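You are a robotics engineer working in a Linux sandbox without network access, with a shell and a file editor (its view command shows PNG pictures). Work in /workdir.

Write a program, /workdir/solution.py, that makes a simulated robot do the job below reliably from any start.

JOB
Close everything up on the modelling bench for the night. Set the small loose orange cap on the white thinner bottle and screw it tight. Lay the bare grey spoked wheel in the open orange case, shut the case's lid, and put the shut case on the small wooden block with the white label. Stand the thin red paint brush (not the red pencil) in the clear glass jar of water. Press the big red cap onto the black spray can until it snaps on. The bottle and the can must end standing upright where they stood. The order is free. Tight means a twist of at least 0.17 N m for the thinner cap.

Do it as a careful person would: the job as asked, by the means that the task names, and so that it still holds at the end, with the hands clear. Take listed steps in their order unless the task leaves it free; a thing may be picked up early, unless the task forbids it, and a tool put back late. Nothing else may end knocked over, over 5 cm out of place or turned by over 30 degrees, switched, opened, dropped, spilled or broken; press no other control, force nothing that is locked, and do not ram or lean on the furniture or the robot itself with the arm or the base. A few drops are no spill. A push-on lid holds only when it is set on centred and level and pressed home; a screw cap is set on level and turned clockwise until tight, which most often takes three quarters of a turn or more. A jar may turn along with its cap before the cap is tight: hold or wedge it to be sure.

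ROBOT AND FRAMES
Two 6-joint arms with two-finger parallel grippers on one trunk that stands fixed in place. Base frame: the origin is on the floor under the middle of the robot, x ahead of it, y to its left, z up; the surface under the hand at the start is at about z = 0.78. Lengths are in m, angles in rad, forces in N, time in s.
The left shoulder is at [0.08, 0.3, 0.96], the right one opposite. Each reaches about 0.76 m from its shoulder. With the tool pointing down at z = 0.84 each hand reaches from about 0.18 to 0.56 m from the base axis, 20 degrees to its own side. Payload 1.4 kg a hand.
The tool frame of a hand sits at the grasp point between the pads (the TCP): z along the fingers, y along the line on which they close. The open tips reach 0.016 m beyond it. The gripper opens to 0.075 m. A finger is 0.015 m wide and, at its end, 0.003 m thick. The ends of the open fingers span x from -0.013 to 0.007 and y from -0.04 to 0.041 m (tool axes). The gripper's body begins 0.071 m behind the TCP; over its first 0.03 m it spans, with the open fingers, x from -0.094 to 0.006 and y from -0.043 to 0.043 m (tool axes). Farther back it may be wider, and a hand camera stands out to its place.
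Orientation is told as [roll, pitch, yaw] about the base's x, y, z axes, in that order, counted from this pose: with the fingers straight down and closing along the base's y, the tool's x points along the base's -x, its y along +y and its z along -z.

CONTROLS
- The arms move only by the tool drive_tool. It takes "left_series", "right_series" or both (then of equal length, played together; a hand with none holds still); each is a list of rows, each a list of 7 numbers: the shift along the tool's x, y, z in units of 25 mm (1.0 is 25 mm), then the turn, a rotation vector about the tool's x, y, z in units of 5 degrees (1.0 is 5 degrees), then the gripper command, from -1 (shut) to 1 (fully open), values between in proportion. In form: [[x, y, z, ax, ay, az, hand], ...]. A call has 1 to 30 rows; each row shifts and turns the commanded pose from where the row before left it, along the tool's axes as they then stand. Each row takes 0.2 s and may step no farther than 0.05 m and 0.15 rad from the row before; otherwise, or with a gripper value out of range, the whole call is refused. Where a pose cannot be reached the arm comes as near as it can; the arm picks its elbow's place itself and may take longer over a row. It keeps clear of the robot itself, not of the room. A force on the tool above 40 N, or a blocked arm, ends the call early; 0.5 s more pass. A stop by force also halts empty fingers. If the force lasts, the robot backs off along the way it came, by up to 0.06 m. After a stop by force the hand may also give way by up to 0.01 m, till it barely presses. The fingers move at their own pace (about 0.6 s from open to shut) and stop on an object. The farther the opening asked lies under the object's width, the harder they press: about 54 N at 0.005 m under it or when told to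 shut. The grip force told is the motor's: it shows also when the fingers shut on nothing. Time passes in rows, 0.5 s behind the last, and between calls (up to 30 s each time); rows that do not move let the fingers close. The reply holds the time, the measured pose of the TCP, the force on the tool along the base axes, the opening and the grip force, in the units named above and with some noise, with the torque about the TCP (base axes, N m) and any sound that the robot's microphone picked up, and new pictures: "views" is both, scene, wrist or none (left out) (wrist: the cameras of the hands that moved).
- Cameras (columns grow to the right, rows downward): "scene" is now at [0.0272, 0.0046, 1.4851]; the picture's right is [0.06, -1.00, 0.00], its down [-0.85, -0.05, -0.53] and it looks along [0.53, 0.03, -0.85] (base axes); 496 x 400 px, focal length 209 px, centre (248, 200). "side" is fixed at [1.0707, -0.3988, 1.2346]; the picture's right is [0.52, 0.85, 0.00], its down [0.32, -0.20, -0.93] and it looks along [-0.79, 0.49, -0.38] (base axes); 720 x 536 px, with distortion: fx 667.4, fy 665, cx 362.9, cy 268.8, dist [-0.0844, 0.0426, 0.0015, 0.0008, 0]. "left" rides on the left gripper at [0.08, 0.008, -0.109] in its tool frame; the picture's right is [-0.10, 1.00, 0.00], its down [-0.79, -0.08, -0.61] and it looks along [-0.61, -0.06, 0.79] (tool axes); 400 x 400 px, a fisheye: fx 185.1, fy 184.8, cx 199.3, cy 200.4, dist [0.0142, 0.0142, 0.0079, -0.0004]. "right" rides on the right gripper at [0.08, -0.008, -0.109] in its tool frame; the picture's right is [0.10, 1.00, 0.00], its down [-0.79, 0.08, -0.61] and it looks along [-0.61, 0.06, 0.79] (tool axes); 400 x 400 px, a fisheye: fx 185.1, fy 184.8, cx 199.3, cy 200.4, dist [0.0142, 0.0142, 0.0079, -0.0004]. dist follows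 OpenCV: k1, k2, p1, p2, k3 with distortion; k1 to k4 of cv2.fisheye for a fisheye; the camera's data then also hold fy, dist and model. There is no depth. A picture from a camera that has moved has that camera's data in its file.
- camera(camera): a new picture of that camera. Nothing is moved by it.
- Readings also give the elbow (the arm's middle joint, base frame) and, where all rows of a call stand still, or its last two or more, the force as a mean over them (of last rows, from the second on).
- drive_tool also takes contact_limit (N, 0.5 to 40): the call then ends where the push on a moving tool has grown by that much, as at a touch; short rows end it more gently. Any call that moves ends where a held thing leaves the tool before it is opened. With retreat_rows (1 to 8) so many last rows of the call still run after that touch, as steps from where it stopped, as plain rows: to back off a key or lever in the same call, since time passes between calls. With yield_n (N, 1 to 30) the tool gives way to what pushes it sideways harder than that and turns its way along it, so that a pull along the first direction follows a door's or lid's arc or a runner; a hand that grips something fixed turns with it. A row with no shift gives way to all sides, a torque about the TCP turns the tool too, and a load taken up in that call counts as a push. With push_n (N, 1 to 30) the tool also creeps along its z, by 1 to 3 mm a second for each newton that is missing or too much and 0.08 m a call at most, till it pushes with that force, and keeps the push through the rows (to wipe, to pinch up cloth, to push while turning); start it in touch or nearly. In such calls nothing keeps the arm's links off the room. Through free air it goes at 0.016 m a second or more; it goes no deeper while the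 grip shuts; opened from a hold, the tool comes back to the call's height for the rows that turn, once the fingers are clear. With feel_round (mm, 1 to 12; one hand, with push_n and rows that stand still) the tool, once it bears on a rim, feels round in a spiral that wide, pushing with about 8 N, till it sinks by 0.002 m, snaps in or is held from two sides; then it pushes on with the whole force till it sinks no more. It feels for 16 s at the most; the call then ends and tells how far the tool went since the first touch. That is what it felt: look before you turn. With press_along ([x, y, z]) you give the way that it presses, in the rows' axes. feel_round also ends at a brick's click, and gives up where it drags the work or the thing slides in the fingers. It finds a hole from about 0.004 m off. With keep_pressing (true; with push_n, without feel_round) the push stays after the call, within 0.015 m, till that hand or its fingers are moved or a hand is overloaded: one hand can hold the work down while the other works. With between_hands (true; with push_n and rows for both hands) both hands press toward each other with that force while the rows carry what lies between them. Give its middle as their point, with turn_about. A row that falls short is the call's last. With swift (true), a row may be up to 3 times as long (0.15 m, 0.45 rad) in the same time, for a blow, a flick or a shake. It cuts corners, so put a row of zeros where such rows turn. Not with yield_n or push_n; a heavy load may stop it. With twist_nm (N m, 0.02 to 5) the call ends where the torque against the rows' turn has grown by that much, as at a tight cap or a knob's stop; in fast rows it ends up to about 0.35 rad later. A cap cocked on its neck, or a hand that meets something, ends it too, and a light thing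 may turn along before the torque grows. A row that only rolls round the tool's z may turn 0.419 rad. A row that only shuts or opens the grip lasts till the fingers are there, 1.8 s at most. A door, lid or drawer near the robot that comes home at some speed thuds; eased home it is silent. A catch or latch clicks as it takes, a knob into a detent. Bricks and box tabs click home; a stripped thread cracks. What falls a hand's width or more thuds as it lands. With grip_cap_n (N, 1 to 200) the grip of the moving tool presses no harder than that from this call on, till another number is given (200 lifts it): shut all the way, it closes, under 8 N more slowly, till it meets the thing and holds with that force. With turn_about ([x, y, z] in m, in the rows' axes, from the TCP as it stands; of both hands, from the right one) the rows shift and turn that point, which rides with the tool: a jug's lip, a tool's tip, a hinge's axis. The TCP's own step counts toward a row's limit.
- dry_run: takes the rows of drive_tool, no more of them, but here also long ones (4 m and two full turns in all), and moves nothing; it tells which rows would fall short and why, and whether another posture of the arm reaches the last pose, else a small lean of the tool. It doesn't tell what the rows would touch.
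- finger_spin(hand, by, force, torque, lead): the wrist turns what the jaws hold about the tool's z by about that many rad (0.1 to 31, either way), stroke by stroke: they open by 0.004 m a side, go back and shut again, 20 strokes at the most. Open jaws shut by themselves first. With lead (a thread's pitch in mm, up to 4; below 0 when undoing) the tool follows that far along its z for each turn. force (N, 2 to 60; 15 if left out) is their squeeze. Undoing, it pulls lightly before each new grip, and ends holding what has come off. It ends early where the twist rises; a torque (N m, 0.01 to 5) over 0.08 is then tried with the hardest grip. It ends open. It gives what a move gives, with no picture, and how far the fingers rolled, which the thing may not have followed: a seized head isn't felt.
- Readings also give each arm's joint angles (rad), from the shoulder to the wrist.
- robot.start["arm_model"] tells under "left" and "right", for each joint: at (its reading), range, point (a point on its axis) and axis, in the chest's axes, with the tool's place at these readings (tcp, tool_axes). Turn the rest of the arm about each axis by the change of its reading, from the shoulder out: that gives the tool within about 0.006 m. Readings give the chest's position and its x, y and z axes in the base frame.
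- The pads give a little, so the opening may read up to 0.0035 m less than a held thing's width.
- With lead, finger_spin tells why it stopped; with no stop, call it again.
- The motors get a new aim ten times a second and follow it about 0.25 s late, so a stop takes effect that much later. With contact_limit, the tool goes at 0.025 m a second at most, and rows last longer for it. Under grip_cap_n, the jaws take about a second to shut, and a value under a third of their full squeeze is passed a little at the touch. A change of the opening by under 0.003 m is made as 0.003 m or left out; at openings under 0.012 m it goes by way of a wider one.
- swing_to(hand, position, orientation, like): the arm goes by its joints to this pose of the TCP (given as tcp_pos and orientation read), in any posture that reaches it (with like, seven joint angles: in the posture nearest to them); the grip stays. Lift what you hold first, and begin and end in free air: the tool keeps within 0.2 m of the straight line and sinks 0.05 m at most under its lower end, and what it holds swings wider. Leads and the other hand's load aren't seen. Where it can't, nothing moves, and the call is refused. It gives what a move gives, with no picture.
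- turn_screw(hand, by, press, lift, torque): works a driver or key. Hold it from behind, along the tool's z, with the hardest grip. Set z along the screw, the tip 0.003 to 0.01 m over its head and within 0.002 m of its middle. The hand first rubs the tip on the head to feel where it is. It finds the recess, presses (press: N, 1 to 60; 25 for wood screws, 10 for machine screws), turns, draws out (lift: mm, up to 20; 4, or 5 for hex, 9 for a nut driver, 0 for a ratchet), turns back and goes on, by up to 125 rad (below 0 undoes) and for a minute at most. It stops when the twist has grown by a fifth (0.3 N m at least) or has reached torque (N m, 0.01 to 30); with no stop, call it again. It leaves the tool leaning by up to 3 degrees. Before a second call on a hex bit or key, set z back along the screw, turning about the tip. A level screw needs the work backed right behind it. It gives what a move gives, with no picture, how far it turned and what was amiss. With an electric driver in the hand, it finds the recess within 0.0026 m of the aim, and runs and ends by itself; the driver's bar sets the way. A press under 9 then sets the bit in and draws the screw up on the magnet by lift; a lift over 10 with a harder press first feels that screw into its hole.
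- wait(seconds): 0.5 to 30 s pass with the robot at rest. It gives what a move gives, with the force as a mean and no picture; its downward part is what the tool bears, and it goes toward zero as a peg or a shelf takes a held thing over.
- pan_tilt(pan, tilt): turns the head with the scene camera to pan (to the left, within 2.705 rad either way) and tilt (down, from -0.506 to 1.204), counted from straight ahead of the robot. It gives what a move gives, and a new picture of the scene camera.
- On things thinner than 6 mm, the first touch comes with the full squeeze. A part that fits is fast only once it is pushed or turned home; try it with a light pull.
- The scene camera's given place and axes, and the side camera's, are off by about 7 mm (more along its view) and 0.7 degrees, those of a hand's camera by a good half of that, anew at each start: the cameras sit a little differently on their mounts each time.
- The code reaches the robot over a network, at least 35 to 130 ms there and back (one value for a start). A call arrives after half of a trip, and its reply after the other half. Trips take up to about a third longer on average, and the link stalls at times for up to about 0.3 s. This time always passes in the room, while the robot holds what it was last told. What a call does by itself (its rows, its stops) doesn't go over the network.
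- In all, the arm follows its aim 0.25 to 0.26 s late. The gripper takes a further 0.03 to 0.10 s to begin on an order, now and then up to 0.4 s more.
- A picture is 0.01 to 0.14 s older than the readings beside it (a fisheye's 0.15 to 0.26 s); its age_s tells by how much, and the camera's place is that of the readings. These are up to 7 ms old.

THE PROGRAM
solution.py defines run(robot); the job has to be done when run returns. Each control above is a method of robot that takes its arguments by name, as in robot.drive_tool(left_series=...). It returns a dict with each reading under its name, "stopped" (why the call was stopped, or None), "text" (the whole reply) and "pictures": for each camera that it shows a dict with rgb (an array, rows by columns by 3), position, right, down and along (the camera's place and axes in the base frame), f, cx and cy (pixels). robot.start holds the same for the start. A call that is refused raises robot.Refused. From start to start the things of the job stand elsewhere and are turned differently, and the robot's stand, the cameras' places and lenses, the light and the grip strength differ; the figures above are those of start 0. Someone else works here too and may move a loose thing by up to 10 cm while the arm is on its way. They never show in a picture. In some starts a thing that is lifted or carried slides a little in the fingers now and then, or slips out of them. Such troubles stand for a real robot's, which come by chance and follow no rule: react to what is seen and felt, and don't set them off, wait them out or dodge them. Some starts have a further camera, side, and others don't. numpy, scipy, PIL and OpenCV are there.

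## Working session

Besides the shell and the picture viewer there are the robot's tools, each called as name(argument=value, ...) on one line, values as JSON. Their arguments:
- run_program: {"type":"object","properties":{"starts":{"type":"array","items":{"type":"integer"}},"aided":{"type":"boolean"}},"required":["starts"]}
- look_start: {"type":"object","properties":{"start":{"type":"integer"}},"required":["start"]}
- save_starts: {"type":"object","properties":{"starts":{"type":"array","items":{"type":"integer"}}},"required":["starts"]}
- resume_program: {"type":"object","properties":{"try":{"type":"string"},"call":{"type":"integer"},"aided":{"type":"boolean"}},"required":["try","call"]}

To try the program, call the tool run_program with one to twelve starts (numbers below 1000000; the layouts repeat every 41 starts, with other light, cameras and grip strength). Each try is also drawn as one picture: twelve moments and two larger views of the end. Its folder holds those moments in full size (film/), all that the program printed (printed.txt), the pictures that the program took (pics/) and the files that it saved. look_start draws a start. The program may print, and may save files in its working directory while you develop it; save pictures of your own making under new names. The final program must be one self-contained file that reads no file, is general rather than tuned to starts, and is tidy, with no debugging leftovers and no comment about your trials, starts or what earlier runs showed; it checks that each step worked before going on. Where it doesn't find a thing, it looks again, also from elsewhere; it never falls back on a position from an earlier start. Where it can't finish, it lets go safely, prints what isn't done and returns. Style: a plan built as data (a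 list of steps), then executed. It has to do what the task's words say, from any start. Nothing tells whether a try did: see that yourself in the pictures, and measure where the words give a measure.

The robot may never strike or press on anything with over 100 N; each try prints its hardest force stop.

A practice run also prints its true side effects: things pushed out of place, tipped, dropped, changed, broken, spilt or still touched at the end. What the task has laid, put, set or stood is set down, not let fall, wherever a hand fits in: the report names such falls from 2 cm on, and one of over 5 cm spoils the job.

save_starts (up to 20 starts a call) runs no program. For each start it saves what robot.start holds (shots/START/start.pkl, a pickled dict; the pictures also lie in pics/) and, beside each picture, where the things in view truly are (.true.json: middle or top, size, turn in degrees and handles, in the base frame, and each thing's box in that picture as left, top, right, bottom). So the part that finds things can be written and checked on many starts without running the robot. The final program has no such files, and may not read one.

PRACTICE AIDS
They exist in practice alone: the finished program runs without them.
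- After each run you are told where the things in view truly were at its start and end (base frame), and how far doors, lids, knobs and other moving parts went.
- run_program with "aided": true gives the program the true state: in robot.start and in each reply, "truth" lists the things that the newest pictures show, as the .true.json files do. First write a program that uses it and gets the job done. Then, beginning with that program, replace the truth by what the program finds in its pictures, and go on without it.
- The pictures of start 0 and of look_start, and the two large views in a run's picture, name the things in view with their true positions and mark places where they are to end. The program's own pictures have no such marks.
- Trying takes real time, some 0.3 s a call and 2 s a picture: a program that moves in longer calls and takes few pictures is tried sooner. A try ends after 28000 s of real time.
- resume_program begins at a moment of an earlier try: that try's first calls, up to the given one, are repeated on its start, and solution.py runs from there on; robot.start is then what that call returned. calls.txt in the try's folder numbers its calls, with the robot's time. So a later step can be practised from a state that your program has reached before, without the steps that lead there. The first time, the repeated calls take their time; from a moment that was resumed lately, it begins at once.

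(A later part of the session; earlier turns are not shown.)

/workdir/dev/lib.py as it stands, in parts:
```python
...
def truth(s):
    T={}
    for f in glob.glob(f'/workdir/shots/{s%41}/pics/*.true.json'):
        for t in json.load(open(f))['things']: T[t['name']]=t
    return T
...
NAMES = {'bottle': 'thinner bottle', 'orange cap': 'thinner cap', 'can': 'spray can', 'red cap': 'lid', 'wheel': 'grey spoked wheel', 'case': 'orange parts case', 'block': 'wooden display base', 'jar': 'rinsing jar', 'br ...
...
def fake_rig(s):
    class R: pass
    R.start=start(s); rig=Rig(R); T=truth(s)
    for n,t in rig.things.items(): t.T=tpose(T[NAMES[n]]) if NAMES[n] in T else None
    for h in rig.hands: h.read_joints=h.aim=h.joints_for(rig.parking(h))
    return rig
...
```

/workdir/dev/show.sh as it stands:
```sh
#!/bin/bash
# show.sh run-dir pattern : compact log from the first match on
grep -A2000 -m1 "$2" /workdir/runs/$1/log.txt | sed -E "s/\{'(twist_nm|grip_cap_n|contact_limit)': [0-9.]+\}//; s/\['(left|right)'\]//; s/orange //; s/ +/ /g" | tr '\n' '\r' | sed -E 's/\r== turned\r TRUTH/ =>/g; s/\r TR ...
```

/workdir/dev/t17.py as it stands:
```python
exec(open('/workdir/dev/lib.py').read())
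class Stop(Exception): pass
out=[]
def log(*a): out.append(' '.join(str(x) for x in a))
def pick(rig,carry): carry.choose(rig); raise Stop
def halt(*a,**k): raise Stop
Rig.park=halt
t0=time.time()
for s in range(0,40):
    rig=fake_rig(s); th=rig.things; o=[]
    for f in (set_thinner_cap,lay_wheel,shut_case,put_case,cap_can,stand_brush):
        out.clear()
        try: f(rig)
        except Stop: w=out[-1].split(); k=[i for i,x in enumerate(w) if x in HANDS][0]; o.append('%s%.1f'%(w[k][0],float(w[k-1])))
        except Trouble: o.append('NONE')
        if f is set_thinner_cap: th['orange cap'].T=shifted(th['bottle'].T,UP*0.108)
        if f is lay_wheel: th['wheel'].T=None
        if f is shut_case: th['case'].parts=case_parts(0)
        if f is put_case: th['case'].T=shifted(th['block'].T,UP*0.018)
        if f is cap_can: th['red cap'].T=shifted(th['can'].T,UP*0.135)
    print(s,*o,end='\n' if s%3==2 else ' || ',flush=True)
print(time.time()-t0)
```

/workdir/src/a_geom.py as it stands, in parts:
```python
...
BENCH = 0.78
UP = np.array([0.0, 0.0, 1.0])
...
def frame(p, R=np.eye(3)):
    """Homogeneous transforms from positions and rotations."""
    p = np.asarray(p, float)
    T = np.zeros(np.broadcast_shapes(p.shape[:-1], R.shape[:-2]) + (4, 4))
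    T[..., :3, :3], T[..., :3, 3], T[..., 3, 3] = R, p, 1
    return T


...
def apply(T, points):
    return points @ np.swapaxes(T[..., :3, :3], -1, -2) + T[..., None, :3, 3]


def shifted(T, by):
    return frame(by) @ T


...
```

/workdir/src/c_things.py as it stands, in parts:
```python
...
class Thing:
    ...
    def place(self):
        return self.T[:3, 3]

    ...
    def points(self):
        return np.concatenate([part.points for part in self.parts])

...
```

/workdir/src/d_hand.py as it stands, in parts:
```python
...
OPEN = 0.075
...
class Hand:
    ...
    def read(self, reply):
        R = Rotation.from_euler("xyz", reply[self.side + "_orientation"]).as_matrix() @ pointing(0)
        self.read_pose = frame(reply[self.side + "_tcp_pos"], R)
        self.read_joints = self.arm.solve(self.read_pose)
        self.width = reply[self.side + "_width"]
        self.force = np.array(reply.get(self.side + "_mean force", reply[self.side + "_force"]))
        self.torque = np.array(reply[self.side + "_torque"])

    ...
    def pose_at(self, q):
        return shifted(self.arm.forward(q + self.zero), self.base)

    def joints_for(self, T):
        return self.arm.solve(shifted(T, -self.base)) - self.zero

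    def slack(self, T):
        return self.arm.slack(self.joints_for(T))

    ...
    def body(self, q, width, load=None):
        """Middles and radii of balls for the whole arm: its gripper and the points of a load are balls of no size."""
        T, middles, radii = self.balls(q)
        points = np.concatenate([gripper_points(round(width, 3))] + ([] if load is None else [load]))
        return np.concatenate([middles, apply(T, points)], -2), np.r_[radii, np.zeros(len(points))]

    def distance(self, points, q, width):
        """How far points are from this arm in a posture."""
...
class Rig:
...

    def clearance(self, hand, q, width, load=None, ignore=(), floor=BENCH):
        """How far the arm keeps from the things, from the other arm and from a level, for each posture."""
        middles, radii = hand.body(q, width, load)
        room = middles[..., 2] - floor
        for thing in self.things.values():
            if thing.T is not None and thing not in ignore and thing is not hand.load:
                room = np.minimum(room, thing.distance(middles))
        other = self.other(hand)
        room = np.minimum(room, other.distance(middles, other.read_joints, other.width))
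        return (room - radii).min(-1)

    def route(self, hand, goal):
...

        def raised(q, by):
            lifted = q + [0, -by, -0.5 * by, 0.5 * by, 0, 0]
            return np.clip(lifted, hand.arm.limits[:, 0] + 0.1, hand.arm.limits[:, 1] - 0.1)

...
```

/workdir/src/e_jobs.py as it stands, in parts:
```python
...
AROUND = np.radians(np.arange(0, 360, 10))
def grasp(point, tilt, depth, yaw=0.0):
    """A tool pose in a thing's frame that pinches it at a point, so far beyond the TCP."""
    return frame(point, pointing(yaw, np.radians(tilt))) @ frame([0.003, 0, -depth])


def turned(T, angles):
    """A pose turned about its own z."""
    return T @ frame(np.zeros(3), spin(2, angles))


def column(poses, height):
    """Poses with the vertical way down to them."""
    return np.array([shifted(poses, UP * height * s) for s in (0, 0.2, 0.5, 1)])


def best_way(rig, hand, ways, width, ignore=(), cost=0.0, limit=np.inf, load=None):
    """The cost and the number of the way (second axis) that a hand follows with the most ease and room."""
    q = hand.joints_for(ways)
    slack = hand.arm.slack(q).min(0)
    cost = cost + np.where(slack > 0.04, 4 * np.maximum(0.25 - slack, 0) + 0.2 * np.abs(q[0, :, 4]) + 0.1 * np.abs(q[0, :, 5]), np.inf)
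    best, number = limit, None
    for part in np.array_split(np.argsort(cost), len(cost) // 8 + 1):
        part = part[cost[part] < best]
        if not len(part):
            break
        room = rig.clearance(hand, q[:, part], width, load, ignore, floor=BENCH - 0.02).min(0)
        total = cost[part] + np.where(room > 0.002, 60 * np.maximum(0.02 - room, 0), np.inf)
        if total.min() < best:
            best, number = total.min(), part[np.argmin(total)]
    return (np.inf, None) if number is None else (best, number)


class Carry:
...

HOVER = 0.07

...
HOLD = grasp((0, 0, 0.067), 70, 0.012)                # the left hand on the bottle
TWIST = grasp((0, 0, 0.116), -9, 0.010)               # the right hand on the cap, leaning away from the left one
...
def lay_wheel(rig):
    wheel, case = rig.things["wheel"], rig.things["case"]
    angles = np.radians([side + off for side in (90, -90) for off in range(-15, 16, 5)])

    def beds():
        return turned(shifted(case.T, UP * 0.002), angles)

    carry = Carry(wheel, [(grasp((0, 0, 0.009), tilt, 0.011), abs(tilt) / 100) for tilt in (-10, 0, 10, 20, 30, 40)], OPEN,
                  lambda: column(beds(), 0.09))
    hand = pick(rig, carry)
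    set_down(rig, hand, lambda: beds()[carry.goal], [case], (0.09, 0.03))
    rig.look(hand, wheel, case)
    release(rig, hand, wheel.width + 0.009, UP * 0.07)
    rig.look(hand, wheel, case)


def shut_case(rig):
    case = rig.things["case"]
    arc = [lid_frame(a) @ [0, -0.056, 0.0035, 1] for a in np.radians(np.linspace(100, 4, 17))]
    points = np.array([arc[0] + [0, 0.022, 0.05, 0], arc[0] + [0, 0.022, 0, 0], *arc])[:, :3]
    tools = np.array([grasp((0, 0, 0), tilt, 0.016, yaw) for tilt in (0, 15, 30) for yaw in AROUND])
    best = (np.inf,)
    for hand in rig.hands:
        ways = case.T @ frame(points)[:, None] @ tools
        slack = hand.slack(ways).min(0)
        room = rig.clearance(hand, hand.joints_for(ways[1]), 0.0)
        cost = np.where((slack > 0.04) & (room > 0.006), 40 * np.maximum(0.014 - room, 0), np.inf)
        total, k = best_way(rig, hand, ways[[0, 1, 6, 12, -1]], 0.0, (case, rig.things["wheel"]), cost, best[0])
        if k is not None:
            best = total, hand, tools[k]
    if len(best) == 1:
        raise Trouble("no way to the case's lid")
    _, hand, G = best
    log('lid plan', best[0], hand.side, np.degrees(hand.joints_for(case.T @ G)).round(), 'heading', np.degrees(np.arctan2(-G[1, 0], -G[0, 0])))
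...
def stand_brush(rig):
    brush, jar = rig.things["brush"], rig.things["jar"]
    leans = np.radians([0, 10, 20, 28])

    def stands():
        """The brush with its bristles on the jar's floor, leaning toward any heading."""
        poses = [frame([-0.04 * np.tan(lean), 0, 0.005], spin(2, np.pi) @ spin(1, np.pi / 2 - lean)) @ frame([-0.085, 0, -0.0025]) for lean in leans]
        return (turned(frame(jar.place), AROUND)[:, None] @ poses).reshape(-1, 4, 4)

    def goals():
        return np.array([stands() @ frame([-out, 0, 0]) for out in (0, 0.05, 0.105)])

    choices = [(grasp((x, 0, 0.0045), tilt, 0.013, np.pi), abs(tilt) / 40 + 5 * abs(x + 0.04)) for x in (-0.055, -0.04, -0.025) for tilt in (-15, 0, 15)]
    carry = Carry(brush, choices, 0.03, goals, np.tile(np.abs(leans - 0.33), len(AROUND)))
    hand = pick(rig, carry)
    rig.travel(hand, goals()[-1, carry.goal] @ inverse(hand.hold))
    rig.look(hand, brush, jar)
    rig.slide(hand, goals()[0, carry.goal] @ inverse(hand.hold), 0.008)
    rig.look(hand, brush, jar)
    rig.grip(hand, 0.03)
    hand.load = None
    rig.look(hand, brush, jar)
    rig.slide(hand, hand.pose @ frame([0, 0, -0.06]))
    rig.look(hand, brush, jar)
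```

```bash
cd /workdir; dev/show.sh 019_start0 "== cap_can" 64 420 | sed -E 's/M\[[^]]*\] //; s/TRUTH//; s/ y-?[0-9.]+ t/ t/g' | grep -v "n2 .*g[0-9]* $" | sed -n 8,44p
```

```text
 #12 t189.8 l n5 p[541.9 261. 819.8] F[ 1. -1. 1.] w75.0 g0 
 #16 t193.6 l n2 p[545.1 260.2 818.1] F[-0. -0. -3.] w75.0 g0  => red cap [550 260 806] t0 
 #18 t195.8 l n3 p[546.2 260.2 820.2] F[ 2. -0. -1.] w60.1 g15 
 #19 t197.3 l n4 p[546.2 261. 835.2] F[-5. 0. -0.] w59.7 g16 
 #20 t198.3 l n2 p[546.3 259.5 836. ] F[ 2. -0. -2.] w59.7 g16  => red cap [550 259 822] t0 
 #22 t200.0 l n4 p[546.6 260. 877.3] F[ 5. -0. -1.] w59.7 g16 
 #23 t202.5 l n9 p[ 533.8 141.9 1021.4] F[ 1. -2. 1.] w59.7 g16 
 #24 t203.5 l n2 p[ 533.6 141.3 1021.2] F[-2. 1. -1.] w59.7 g16  => red cap [ 538 138 1007] t0 | can [538 139 869] t0 
 #26 t205.4 l n4 p[532.8 143. 989. ] F[ 8. -3. 3.] w65.1 g24 
 #27 t206.4 l n2 p[532.7 142.9 988.7] F[ 6. -2. 2.] w65.2 g24  => red cap [536 138 974] t0 | can [538 139 869] t0 
 #33 t211.3 l n2 p[534.2 143. 987.6] F[ 0. -0. 1.] w65.2 g23  => red cap [538 138 973] t0 | can [538 139 869] t0 
 #38 t215.2 l n2 p[533.9 144.3 989.4] F[ 1. -1. 1.] w65.2 g24  => red cap [538 139 975] t0 | can [538 139 869] t0 
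 #40 t217.3 l n7 p[534.6 143. 968.6] F[ 2. -0. 2.] w65.2 g24 
 #41 t218.2 l n2 p[534.6 143. 968.7] F[ 2. -1. 3.] w65.2 g24  => red cap [538 139 954] t0 | can [538 139 869] t0 
 #43 t219.7 l n4 p[535. 143. 968.2] F[ 3. -0. 6.] w65.2 g24 
 #44 t220.6 l n2 p[534.9 143. 968.2] F[ 2. -0. 6.] w65.2 g24  => red cap [539 139 954] t1 | can [538 139 869] t0 
 #46 t222.1 l n4 p[534.1 143. 966.9] F[ 1. -0. 8.] w65.2 g24 
 #47 t223.1 l n2 p[534.2 143. 966.9] F[ 1. -0. 9.] w65.2 g24  => red cap [538 139 954] t1 | can [538 139 869] t0 
 #49 t224.5 l n4 p[534. 144.3 964.9] F[ 3. -1. 13.] w65.2 g24 {'heard': 'snap'} 
 #50 t225.4 l n2 p[534.1 144.3 964.9] F[ 2. -1. 12.] w65.2 g23  => red cap [538 139 953] t0 | can [538 139 869] t0 
 #52 t226.9 l n4 p[532.8 144.9 963.5] F[-3. 0. 15.] w65.2 g24 
 #53 t227.8 l n2 p[532.6 144.5 963.3] F[-2. 0. 16.] w65.2 g24  => red cap [538 139 953] t0 | can [538 139 869] t0 
 #55 t229.3 l n4 p[530.9 144.7 960.6] F[-2. 1. 20.] w65.2 g25 
 #56 t230.3 l n2 p[530.9 144.7 960.6] F[-1. 0. 20.] w65.2 g24  => red cap [538 139 953] t0 | can [538 139 869] t0 
 #58 t231.7 l n4 p[530.5 145.8 954.6] F[ 0. -0. 24.] w65.2 g24 
 #59 t232.7 l n2 p[530.5 145.8 954.5] F[-0. -0. 24.] w65.2 g24  => red cap [538 139 953] t0 | can [538 139 869] t0 
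 #61 t234.6 l n4 p[536. 142.7 966.3] F[-1. -0. 28.] w65.2 g24 STOP row 4 (left): the arm was blocked; {'stops so far': 1, 'stopped in row 4 (left hand)': 'the arm was blocked; the commanded pose is now the measured one'} 
 #62 t235.6 l n2 p[535.9 142.9 966.6] F[-3. 1. 1.] w65.2 g24 {'stops so far': 1}  => red cap [540 138 953] t0 | can [539 139 869] t0 
 #64 t239.0 l n14 p[535.7 142.7 966.2] F[-6. 2. 2.] w65.2 g24 {'stops so far': 1} 
 #65 t240.4 l n3 p[531.9 143.9 958.4] F[-4. 1. 1.] w75.0 g0 {'stops so far': 1} 
 #66 t242.4 l n7 p[527.6 145.7 997.3] F[-6. 3. -3.] w75.0 g0 {'stops so far': 1} 
 #67 t243.3 l n2 p[527.6 145.7 997.4] F[-6. 2. -3.] w75.0 g0 {'stops so far': 1}  => red cap [539 139 953] t0 | can [539 139 869] t0 
===== stand_brush
plan brush 0.39 left q [-11. 26. 116. 39. 1. 35.] [ -3. 53. 78. -25. 46. 8.]
 #69 t246.5 l n12 p[341.2 273.6 867.1] F[ 0. -1. 1.] w29.9 g0 {'stops so far': 1} 
 #70 t247.6 l n2 p[341.1 273.6 867.1] F[-0. -0. 2.] w29.9 g0 {'stops so far': 1}  => brush [327 291 783] t0 
 #72 t249.6 l n7 p[341.6 270. 815.6] F[0. 0. 2.] w29.9 g0 {'stops so far': 1} 
```

```bash
cd /workdir; dev/show.sh 019_start0 "== stand_brush" 200 420 | sed -E "s/M\[[^]]*\] //; s/TRUTH//; s/\{'stops so far': [0-9]+\}//" | grep -v "n2 .*g[0-9]* *$" | sed -n 6,26p | cut -c1-220
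```

```text
 #77 t254.4 l n2 p[344.8 269. 816.7] F[-1. 1. 0.] w29.9 g0   => brush [327 291 783] y131.0 t0 
 #82 t258.3 l n2 p[350.8 266. 815.5] F[1. 0. 0.] w29.9 g0   => brush [327 291 783] y131.0 t0 
 #89 t264.2 l n2 p[349.5 266.7 800.4] F[ 0. 0. -1.] w29.9 g0   => brush [327 291 783] y131.0 t0 
 #91 t265.6 l n3 p[349.5 266.8 800.4] F[-1. 0. -1.] w0.0 g42  
 #92 t267.0 l n4 p[343. 268.3 815.3] F[-0. -0. -3.] w0.0 g42  
 #93 t267.9 l n2 p[343.1 268.4 815.3] F[ 0. -0. -2.] w0.0 g42   => brush [327 291 783] y131.0 t0 
 #95 t269.4 l n4 p[338.5 270.5 855.6] F[ 0. 1. -3.] w0.0 g41  
 #96 t275.7 l n28 p[ 675. 142. 1001.4] F[-11. -0. -1.] w0.0 g42  
 #97 t276.7 l n2 p[ 675. 142. 1001.4] F[-5. -1. 0.] w0.0 g42   => brush [327 291 783] y131.0 t0 | jar [679 144 822] y-11.0 t0 
TROUBLE the left arm does not reach there
===== screw_thinner_cap
screw plan 300.0 [0. 0. 0.]
 #99 t281.4 l n20 p[ 394.8 -167.3 889.9] F[ 1. -0. 3.] w75.0 g0 {'heard': 'thud', 'stops so far': 1} 
 #100 t282.4 l n2 p[ 394.4 -167.5 889.9] F[ 1. -1. 1.] w75.0 g0   => bottle [ 431 -235 838] y-108.0 t0 
 #101 t284.2 l n6 p[ 408.1 -187.7 853.3] F[-3. 5. 2.] w75.0 g0  
 #103 t286.1 l n2 p[ 410.5 -190.3 857.7] F[-2. 3. 1.] w75.0 g0   => bottle [ 431 -235 838] y-108.0 t0 
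 #104 t287.7 l n5 p[ 427.1 -218.3 846.3] F[-2. 6. -0.] w75.0 g0  
 #106 t291.2 l n3 p[ 425.8 -218.8 843.5] F[-1. 3. 1.] w42.3 g26  
 #107 t292.1 l n2 p[ 425.8 -218.9 843.5] F[-1. 2. 1.] w42.3 g26   => bottle [ 431 -235 838] y-108.0 t0 | cap [ 431 -235 895] y-60.0 t0 
 #108 t296.2 r n17 p[ 450.5 -265.7 961.6] F[ 5. -1. 3.] w40.0 g0  
 #109 t297.1 r n2 p[ 450.5 -266.1 961.4] F[ 1. -0. 2.] w40.0 g0   => bottle [ 431 -235 838] y-108.0 t0 | cap [ 431 -235 895] y-60.0 t0 
```

View /workdir/runs/019_start0/film.png

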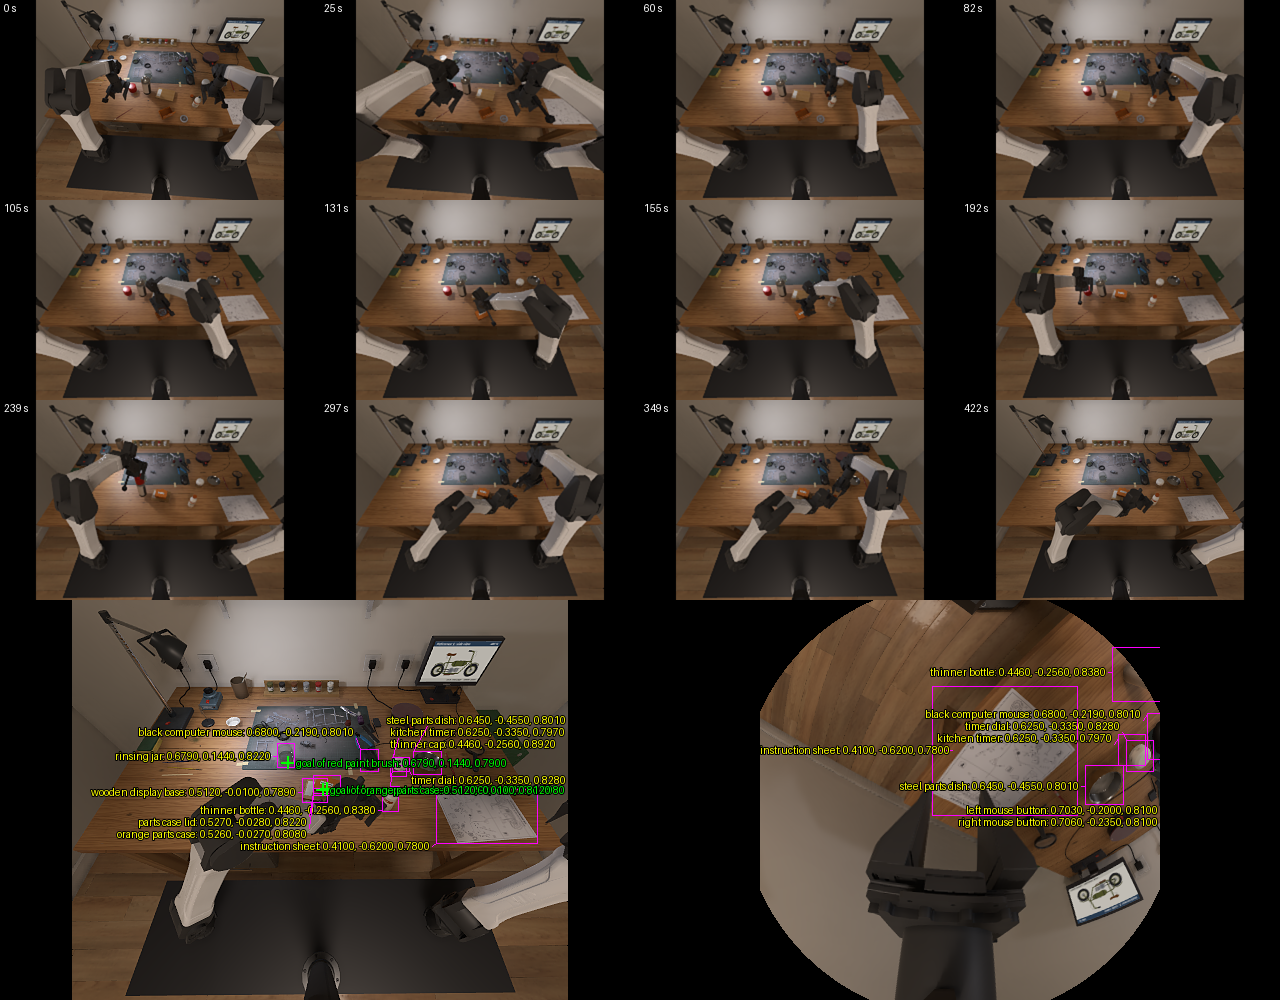

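```bash
cd /workdir; dev/show.sh 019_start0 "== screw_thinner" 200 520 | sed -E "s/TRUTH//; s/\{'stops so far': [0-9]+\}//; s/ t[0-9]+\.[0-9]//; s/p\[[^]]*\] //; s/\{'stops so far.*//" | grep -E "=>|lag|STOP|reach|heard" | tail -n +6 | sed -E 's/ r n[0-9]+//; s/w24.[0-9] g5[0-9]//' | cut -c1-190 | head -48
```

```text
 #112 F[-1. 0. 1.] M[-0.03 0. -0.01] w40.0 g0   => bottle [ 431 -235 838] y-108.0 t0 | cap [ 431 -235 895] y-60.0 t0 
 #115 F[-4. 1. -0.] M[-0.02 0.04 -0.06] w40.0 g0   => bottle [ 431 -235 838] y-108.0 t0 | cap [ 431 -235 895] y-60.0 t0 
 #119 F[ 0. -0. -1.] M[ 0. -0.21 0.11]    => cap [ 432 -235 895] y-103.0 t0 | bottle [ 432 -235 838] y-107.0 t0 
 #125 F[5. 0. 1.] M[-0.03 -0.11 0.09]    => cap [ 432 -235 894] y-147.0 t0 | bottle [ 432 -235 838] y-107.0 t0 
 #130 F[ 9. -1. 1.] M[ 0.04 -0.07 0.07]    => cap [ 432 -235 894] y170.0 t0 | bottle [ 432 -235 838] y-107.0 t0 
 #135 F[ 8. -1. 2.] M[-0.04 0. 0.07]    => cap [ 432 -235 893] y127.0 t0 | bottle [ 432 -235 838] y-107.0 t0 
 #140 F[ 9. -0. 1.] M[ 0.07 -0.07 0.11]    => cap [ 432 -235 893] y84.0 t0 | bottle [ 432 -235 838] y-107.0 t0 
 #145 F[ 4. -0. 1.] M[-0.08 0.01 0.29]    => cap [ 431 -236 892] y41.0 t0 | bottle [ 431 -236 838] y-108.0 t0 
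 #150 F[-5. 0. -1.] M[ 0.01 0.12 -0.06]  STOP row 3 (right): the torque grew by the amount asked; 
 lag 2.12 left M [ 0.01 0.03 -0.24] => cap [ 430 -236 892] y30.0 t1 | bottle [ 431 -236 838] y-109.0 t1 
 lag 3.42 left M [-0.01 0.12 -0.44] => cap [ 426 -236 893] y23.0 t1 | bottle [ 428 -237 838] y-114.0 t2 
 lag 4.55 left M [-0.05 0.13 -0.62] => cap [ 423 -236 893] y17.0 t2 | bottle [ 424 -237 838] y-119.0 t2 
 lag 6.02 left M [-0.05 0.18 -0.86] => cap [ 422 -236 893] y15.0 t2 | bottle [ 424 -237 839] y-120.0 t2 
 lag 5.04 left M [-0.03 0.15 -0.81] => cap [ 422 -236 893] y15.0 t2 | bottle [ 423 -237 839] y-120.0 t2 
 lag 4.26 left M [-0.12 0.1 -0.73] => cap [ 424 -235 893] y16.0 t2 | bottle [ 425 -236 839] y-120.0 t2 
 lag 5.38 left M [-0.03 0.03 -0.8 ] => cap [ 422 -236 893] y15.0 t3 | bottle [ 424 -237 839] y-121.0 t3 
 lag 4.38 left M [-0.02 0.03 -0.72] => cap [ 422 -236 893] y15.0 t3 | bottle [ 424 -237 839] y-121.0 t3 
 lag 5.10 left M [-0.03 0.13 -0.87] => cap [ 422 -235 893] y14.0 t3 | bottle [ 424 -237 839] y-121.0 t3 
 lag 4.83 left M [-0.1 0.12 -0.87] => cap [ 422 -236 893] y13.0 t3 | bottle [ 424 -238 839] y-123.0 t3 
 lag 4.00 left M [-0.08 0.21 -0.68] => cap [ 424 -235 893] y15.0 t3 | bottle [ 426 -237 839] y-121.0 t3 
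 lag 1.65 left M [-0.13 0.02 -0.52] => cap [ 426 -239 893] y3.0 t4 | bottle [ 426 -242 839] y-134.0 t3 
 lag 2.90 left M [-0.17 0.04 -0.6 ] => cap [ 427 -241 893] y-4.0 t4 | bottle [ 427 -244 839] y-141.0 t4 
 lag 0.40 left M [-0.11 0.01 -0.36] => cap [ 431 -243 893] y-16.0 t5 | bottle [ 431 -248 839] y-153.0 t5 
 #194 F[ 6. -3. 1.] M[-0.05 -0.02 0.01]  STOP row 5 (left): the held thing left the tool; 
 lag 0.00 left M [ 0.02 0.01 -0.03] => cap [ 443 -245 893] y-28.0 t5 | bottle [ 445 -250 840] y-166.0 t5 
 #205 l n2 F[ 1. -3. -2.] M[0. 0.03 0.03] w75.0 g0   => bottle [ 446 -256 838] y-166.0 t0 | cap [ 446 -256 892] y-28.0 t0 
```

```bash
cd /workdir
python3 - <<'EOF'
p='src/d_hand.py'; s=open(p).read()
old=s[s.index('    def clearance(self'):s.index('        def raised(q, by)')]
new='''    def clearances(self, hand, q, width, load=None, ignore=(), floor=BENCH):
        """How far the arm keeps from a level, from the other arm and from each thing (last axis), for each posture."""
        middles, radii = hand.body(q, width, load)
        other = self.other(hand)
        rooms = [middles[..., 2] - floor, other.distance(middles, other.read_joints, other.width)]
        rooms += [thing.distance(middles) for thing in self.things.values()
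                  if thing.T is not None and thing not in ignore and thing is not hand.load]
        return np.stack([(room - radii).min(-1) for room in rooms], -1)

    def route(self, hand, goal):
        """Corners of a free way in joint space, high over everything that is low."""
        load = apply(hand.hold, hand.load.points[::3]) if hand.load else None

        def room(q):
            return self.clearances(hand, q, max(hand.width, hand.opening), load, floor=BENCH + 0.05)

        here = hand.read_joints
        ends = room(np.array([here, goal]))

        def free(corners):
            stops = np.array([here, *corners])
            way = np.vstack([np.linspace(a, b, int(np.abs(b - a).max() / 0.05) + 3) for a, b in zip(stops, stops[1:])])
            tips = hand.pose_at(way)[:, None, :3, 3]
            need = np.min([end - 0.003 + 0.15 * np.linalg.norm(tips - tips[k], axis=-1) for k, end in zip((0, -1), ends)], 0)
            need = np.minimum(need, 0.03)
            return all((room(way[k::4]) >= need[k::4]).all() for k in range(min(4, len(way))))

'''
s=s.replace(old,new)
open(p,'w').write(s)
p='src/e_jobs.py'; s=open(p).read()
s=s.replace("rig.clearance(hand, q[:, part], width, load, ignore, floor=BENCH - 0.02).min(0)","rig.clearances(hand, q[:, part], width, load, ignore, floor=BENCH - 0.02).min((0, 2))")
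s=s.replace("rig.clearance(hand, hand.joints_for(ways[1]), 0.0)","rig.clearances(hand, hand.joints_for(ways[1]), 0.0).min(1)")
open(p,'w').write(s)
p='dev/lib.py'; s=open(p).read()
s=s.replace("    for h in rig.hands: h.read_joints","""    if rig.things['orange cap'].T is None: rig.things['orange cap'].T=frame(np.array(T['kitchen timer']['centre'])*[1,1,0]+[-0.115,0.115,BENCH])
    for h in rig.hands: h.read_joints""")
open(p,'w').write(s)
p='dev/t17.py'; s=open(p).read()
s=s.replace("for s in range(0,40):","for s in eval(sys.argv[1]):").replace("except Trouble: o.append('NONE')","except Trouble: o.append('NONE')\n        except ValueError: o.append('?')")
open(p,'w').write(s)
EOF
python3 dev/t17.py "range(18,40)"; python3 - <<'EOF'
exec(open('/workdir/dev/lib.py').read())
for s in (6,7,8,12):
    T=truth(s); print(s,*['%s %s %s|'%(n,T[m]['centre'][:2],T[m]['yaw']) for n,m in NAMES.items() if n in (('wheel','case','bottle','block') if s==6 else ('brush','jar','can'))])
EOF
```

```text
6 bottle [0.408, -0.1] 137.0| wheel [0.282, -0.145] -119.0| case [0.376, 0.034] 88.0| block [0.525, -0.04] 0.0|
7 can [0.476, 0.167] -141.0| jar [0.708, 0.166] 13.0| brush [0.503, 0.35] 0.0|
8 can [0.538, 0.123] -15.0| jar [0.711, 0.107] -29.0| brush [0.325, 0.127] -49.0|
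12 can [0.402, 0.221] -88.0| jar [0.61, 0.2] -90.0| brush [0.301, 0.303] 114.0|Traceback (most recent call last):
  File "/workdir/dev/t17.py", line 10, in <module>
    rig=fake_rig(s); th=rig.things; o=[]
  File "<string>", line 34, in fake_rig
KeyError: 'kitchen timer'
```

```bash
cd /workdir; sed -i "s/frame(np.array(T\['kitchen timer'\]\['centre'\])\*\[1,1,0\]+\[-0.115,0.115,BENCH\])/frame([0.46,-0.27,BENCH])/" dev/lib.py; python3 dev/t17.py "range(18,40)"
```

```text
18 NONE r1.5 r0.1 r1.5 l1.5 l0.2 || 19 r2.1 r1.3 l0.3 l1.2 l0.8 NONE || 20 r1.2 r1.2 r0.2 r1.6 l0.6 l0.1
21 r2.1 r1.2 r0.0 l1.6 l0.6 l0.1 || 22 r0.9 r1.1 r0.1 l1.7 l0.6 l1.7 || 23 r1.6 r1.2 l0.2 l1.5 l0.9 l0.3
24 r0.8 r1.1 l0.3 r1.6 l0.6 l0.2 || 25 r0.8 r1.3 l0.1 r1.6 l0.6 l0.1 || 26 r0.9 r1.2 r0.2 r1.7 l0.8 l0.2
27 r1.6 r1.4 l0.1 l1.4 l1.2 l0.7 || 28 r1.4 r1.3 r0.3 r2.3 l0.6 l0.1 || 29 r1.1 r1.4 l0.1 l1.0 l0.6 NONE
30 r1.6 r1.3 r0.2 l1.4 l0.6 l0.1 || 31 r1.4 NONE l0.1 r2.6 l1.1 l2.8 || 32 r0.9 l1.3 l0.1 l1.6 l0.7 l0.3
33 r1.5 r1.3 r0.1 l1.4 l0.6 l0.2 || 34 r1.1 r1.7 r0.1 l1.8 l0.6 l0.7 || 35 r0.9 r1.2 r0.1 l1.6 l0.9 l0.3
36 r2.2 r1.2 l0.1 r1.3 l2.3 l0.4 || 37 r1.2 r1.2 l0.0 r1.4 l0.6 l0.3 || 38 r1.9 r1.4 l0.2 r1.7 l0.6 l0.3
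39 r1.1 r1.2 r0.2 l1.9 l0.7 NONE || 15.595810413360596
```

```bash
cd /workdir; python3 - <<'EOF'
p='src/e_jobs.py'; s=open(p).read()
s=s.replace("for x in (-0.055, -0.04, -0.025) for tilt in (-15, 0, 15)]","for x in (-0.07, -0.05, -0.03) for tilt in (-28, -14, 0, 14, 28)]")
s=s.replace("5 * abs(x + 0.04))","5 * abs(x + 0.045))")
s=s.replace("for off in range(-15, 16, 5)])","for off in range(-20, 21, 5)])").replace("for tilt in (-10, 0, 10, 20, 30, 40)], OPEN,\n                  lambda: column(beds(), 0.09))","for tilt in range(-10, 45, 5)], OPEN,\n                  lambda: column(beds(), 0.045))")
s=s.replace("HOVER = 0.07","HOVER = 0.05")
open(p,'w').write(s)
EOF
python3 dev/t17.py "(6,7,8,12,19,22,29,31,39)";python3 - <<'EOF'
exec(open('/workdir/dev/lib.py').read())
for s in (19,22,29,31,39):
    T=truth(s); print(s,*['%s %s %s|'%(n,T[m]['centre'][:2],T[m]['yaw']) for n,m in NAMES.items() if n in (('brush','jar','can'))])
EOF
```

```text
6 r1.1 NONE l0.7 r2.7 l0.6 l0.3 || 7 r1.3 r1.2 l0.2 l1.3 l0.7 NONE || 8 r1.9 r1.2 r0.1 r1.9 l1.0 r2.0
12 r1.1 r1.4 r0.1 l1.5 l1.2 l2.2 || 19 r2.1 r1.3 l0.3 l1.2 l0.8 l1.9 || 22 r0.9 r1.1 r0.1 l1.7 l0.6 l1.4 || 29 r1.1 r1.4 l0.1 l1.0 l0.6 NONE
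31 r1.4 l1.8 l0.1 r2.5 l1.1 l3.0 || 39 r1.1 r1.1 r0.2 l1.9 l0.7 l2.1 || 8.823011636734009
19 can [0.489, 0.155] 83.0| jar [0.61, 0.2] -90.0| brush [0.382, 0.411] 59.0|
22 can [0.463, 0.141] -179.0| jar [0.649, 0.132] 162.0| brush [0.313, 0.175] 13.0|
29 can [0.347, 0.111] -74.0| jar [0.588, 0.093] 59.0| brush [0.319, 0.284] -6.0|
31 can [0.575, 0.17] -90.0| jar [0.726, 0.141] 168.0| brush [0.36, 0.192] -62.0|
39 can [0.44, 0.149] 3.0| jar [0.66, 0.15] -90.0| brush [0.327, 0.213] 123.0|
```

```bash
cd /workdir; cat > dev/t18.py <<'EOF'
exec(open('/workdir/dev/lib.py').read())
rig=fake_rig(6); th=rig.things; wheel,case=th['wheel'],th['case']
print({n:t.place[:2] for n,t in th.items()})
angles=np.radians([side + off for side in (90, -90) for off in range(-20, 21, 5)])
for hand in rig.hands:
  for tilt in (0,10,20,40):
    G=grasp((0,0,0.009),tilt,0.011); W=column(turned(shifted(case.T,UP*0.002),angles),0.045)@G
    a=best_way(rig,hand,column(turned(wheel.T,AROUND)@G,HOVER),OPEN,(wheel,))
    sl=hand.slack(W).min(0); ok=sl>0.04
    c=rig.clearances(hand,hand.joints_for(W[:,ok]),0.063,None,(wheel,)).min(0) if ok.any() else None
    print(hand.side,tilt,'pick %.1f'%a[0],'reach',np.degrees(angles[ok]).round()[[0,-1]] if ok.any() else None, (c[np.argmax(c.min(1))]*1e3).round() if ok.any() else '')
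EOF
python3 dev/t18.py
```

```text
{'bottle': array([ 0.41, -0.1 ]), 'orange cap': array([ 0.46, -0.27]), 'can': array([0.46, 0.08]), 'red cap': array([0.5 , 0.21]), 'wheel': array([ 0.28, -0.14]), 'case': array([0.38, 0.03]), 'block': array([ 0.53, -0.04]), 'jar': array([0.63, 0.04]), 'brush': array([0.31, 0.27])}
left 0 pick 0.4 reach [-110.  -70.] [  6. 370.  33. 206. -15. 124.   1.  38. 118. 135.]
left 10 pick 0.3 reach [-110.  -70.] [  5. 317.  58. 233. -13. 100.   2.  48. 136. 135.]
left 20 pick 0.0 reach [-110.  -70.] [  5. 313.  55. 230.  -0. 115.  -1.  59. 158. 135.]
left 40 pick 0.0 reach [-110.  -70.] [  4. 360.  67. 244.  10. 134.  -1.  73. 185. 134.]
right 0 pick 0.0 reach [ 70. -70.] [  6. 275.  66. 238.  20. 128.  -1.  67. 127. 145.]
right 10 pick 0.0 reach [ 70. -70.] [  5. 286.  54. 240.  12. 125.  -1.  61. 106. 156.]
right 20 pick 0.0 reach [ 70. -70.] [  5. 302.  58. 240.  -0. 115.  -1.  59. 158. 185.]
right 40 pick 0.1 reach [-110.  -70.] [  4. 296.  58. 245.  40. 152.  -1.  73. 191. 187.]
```

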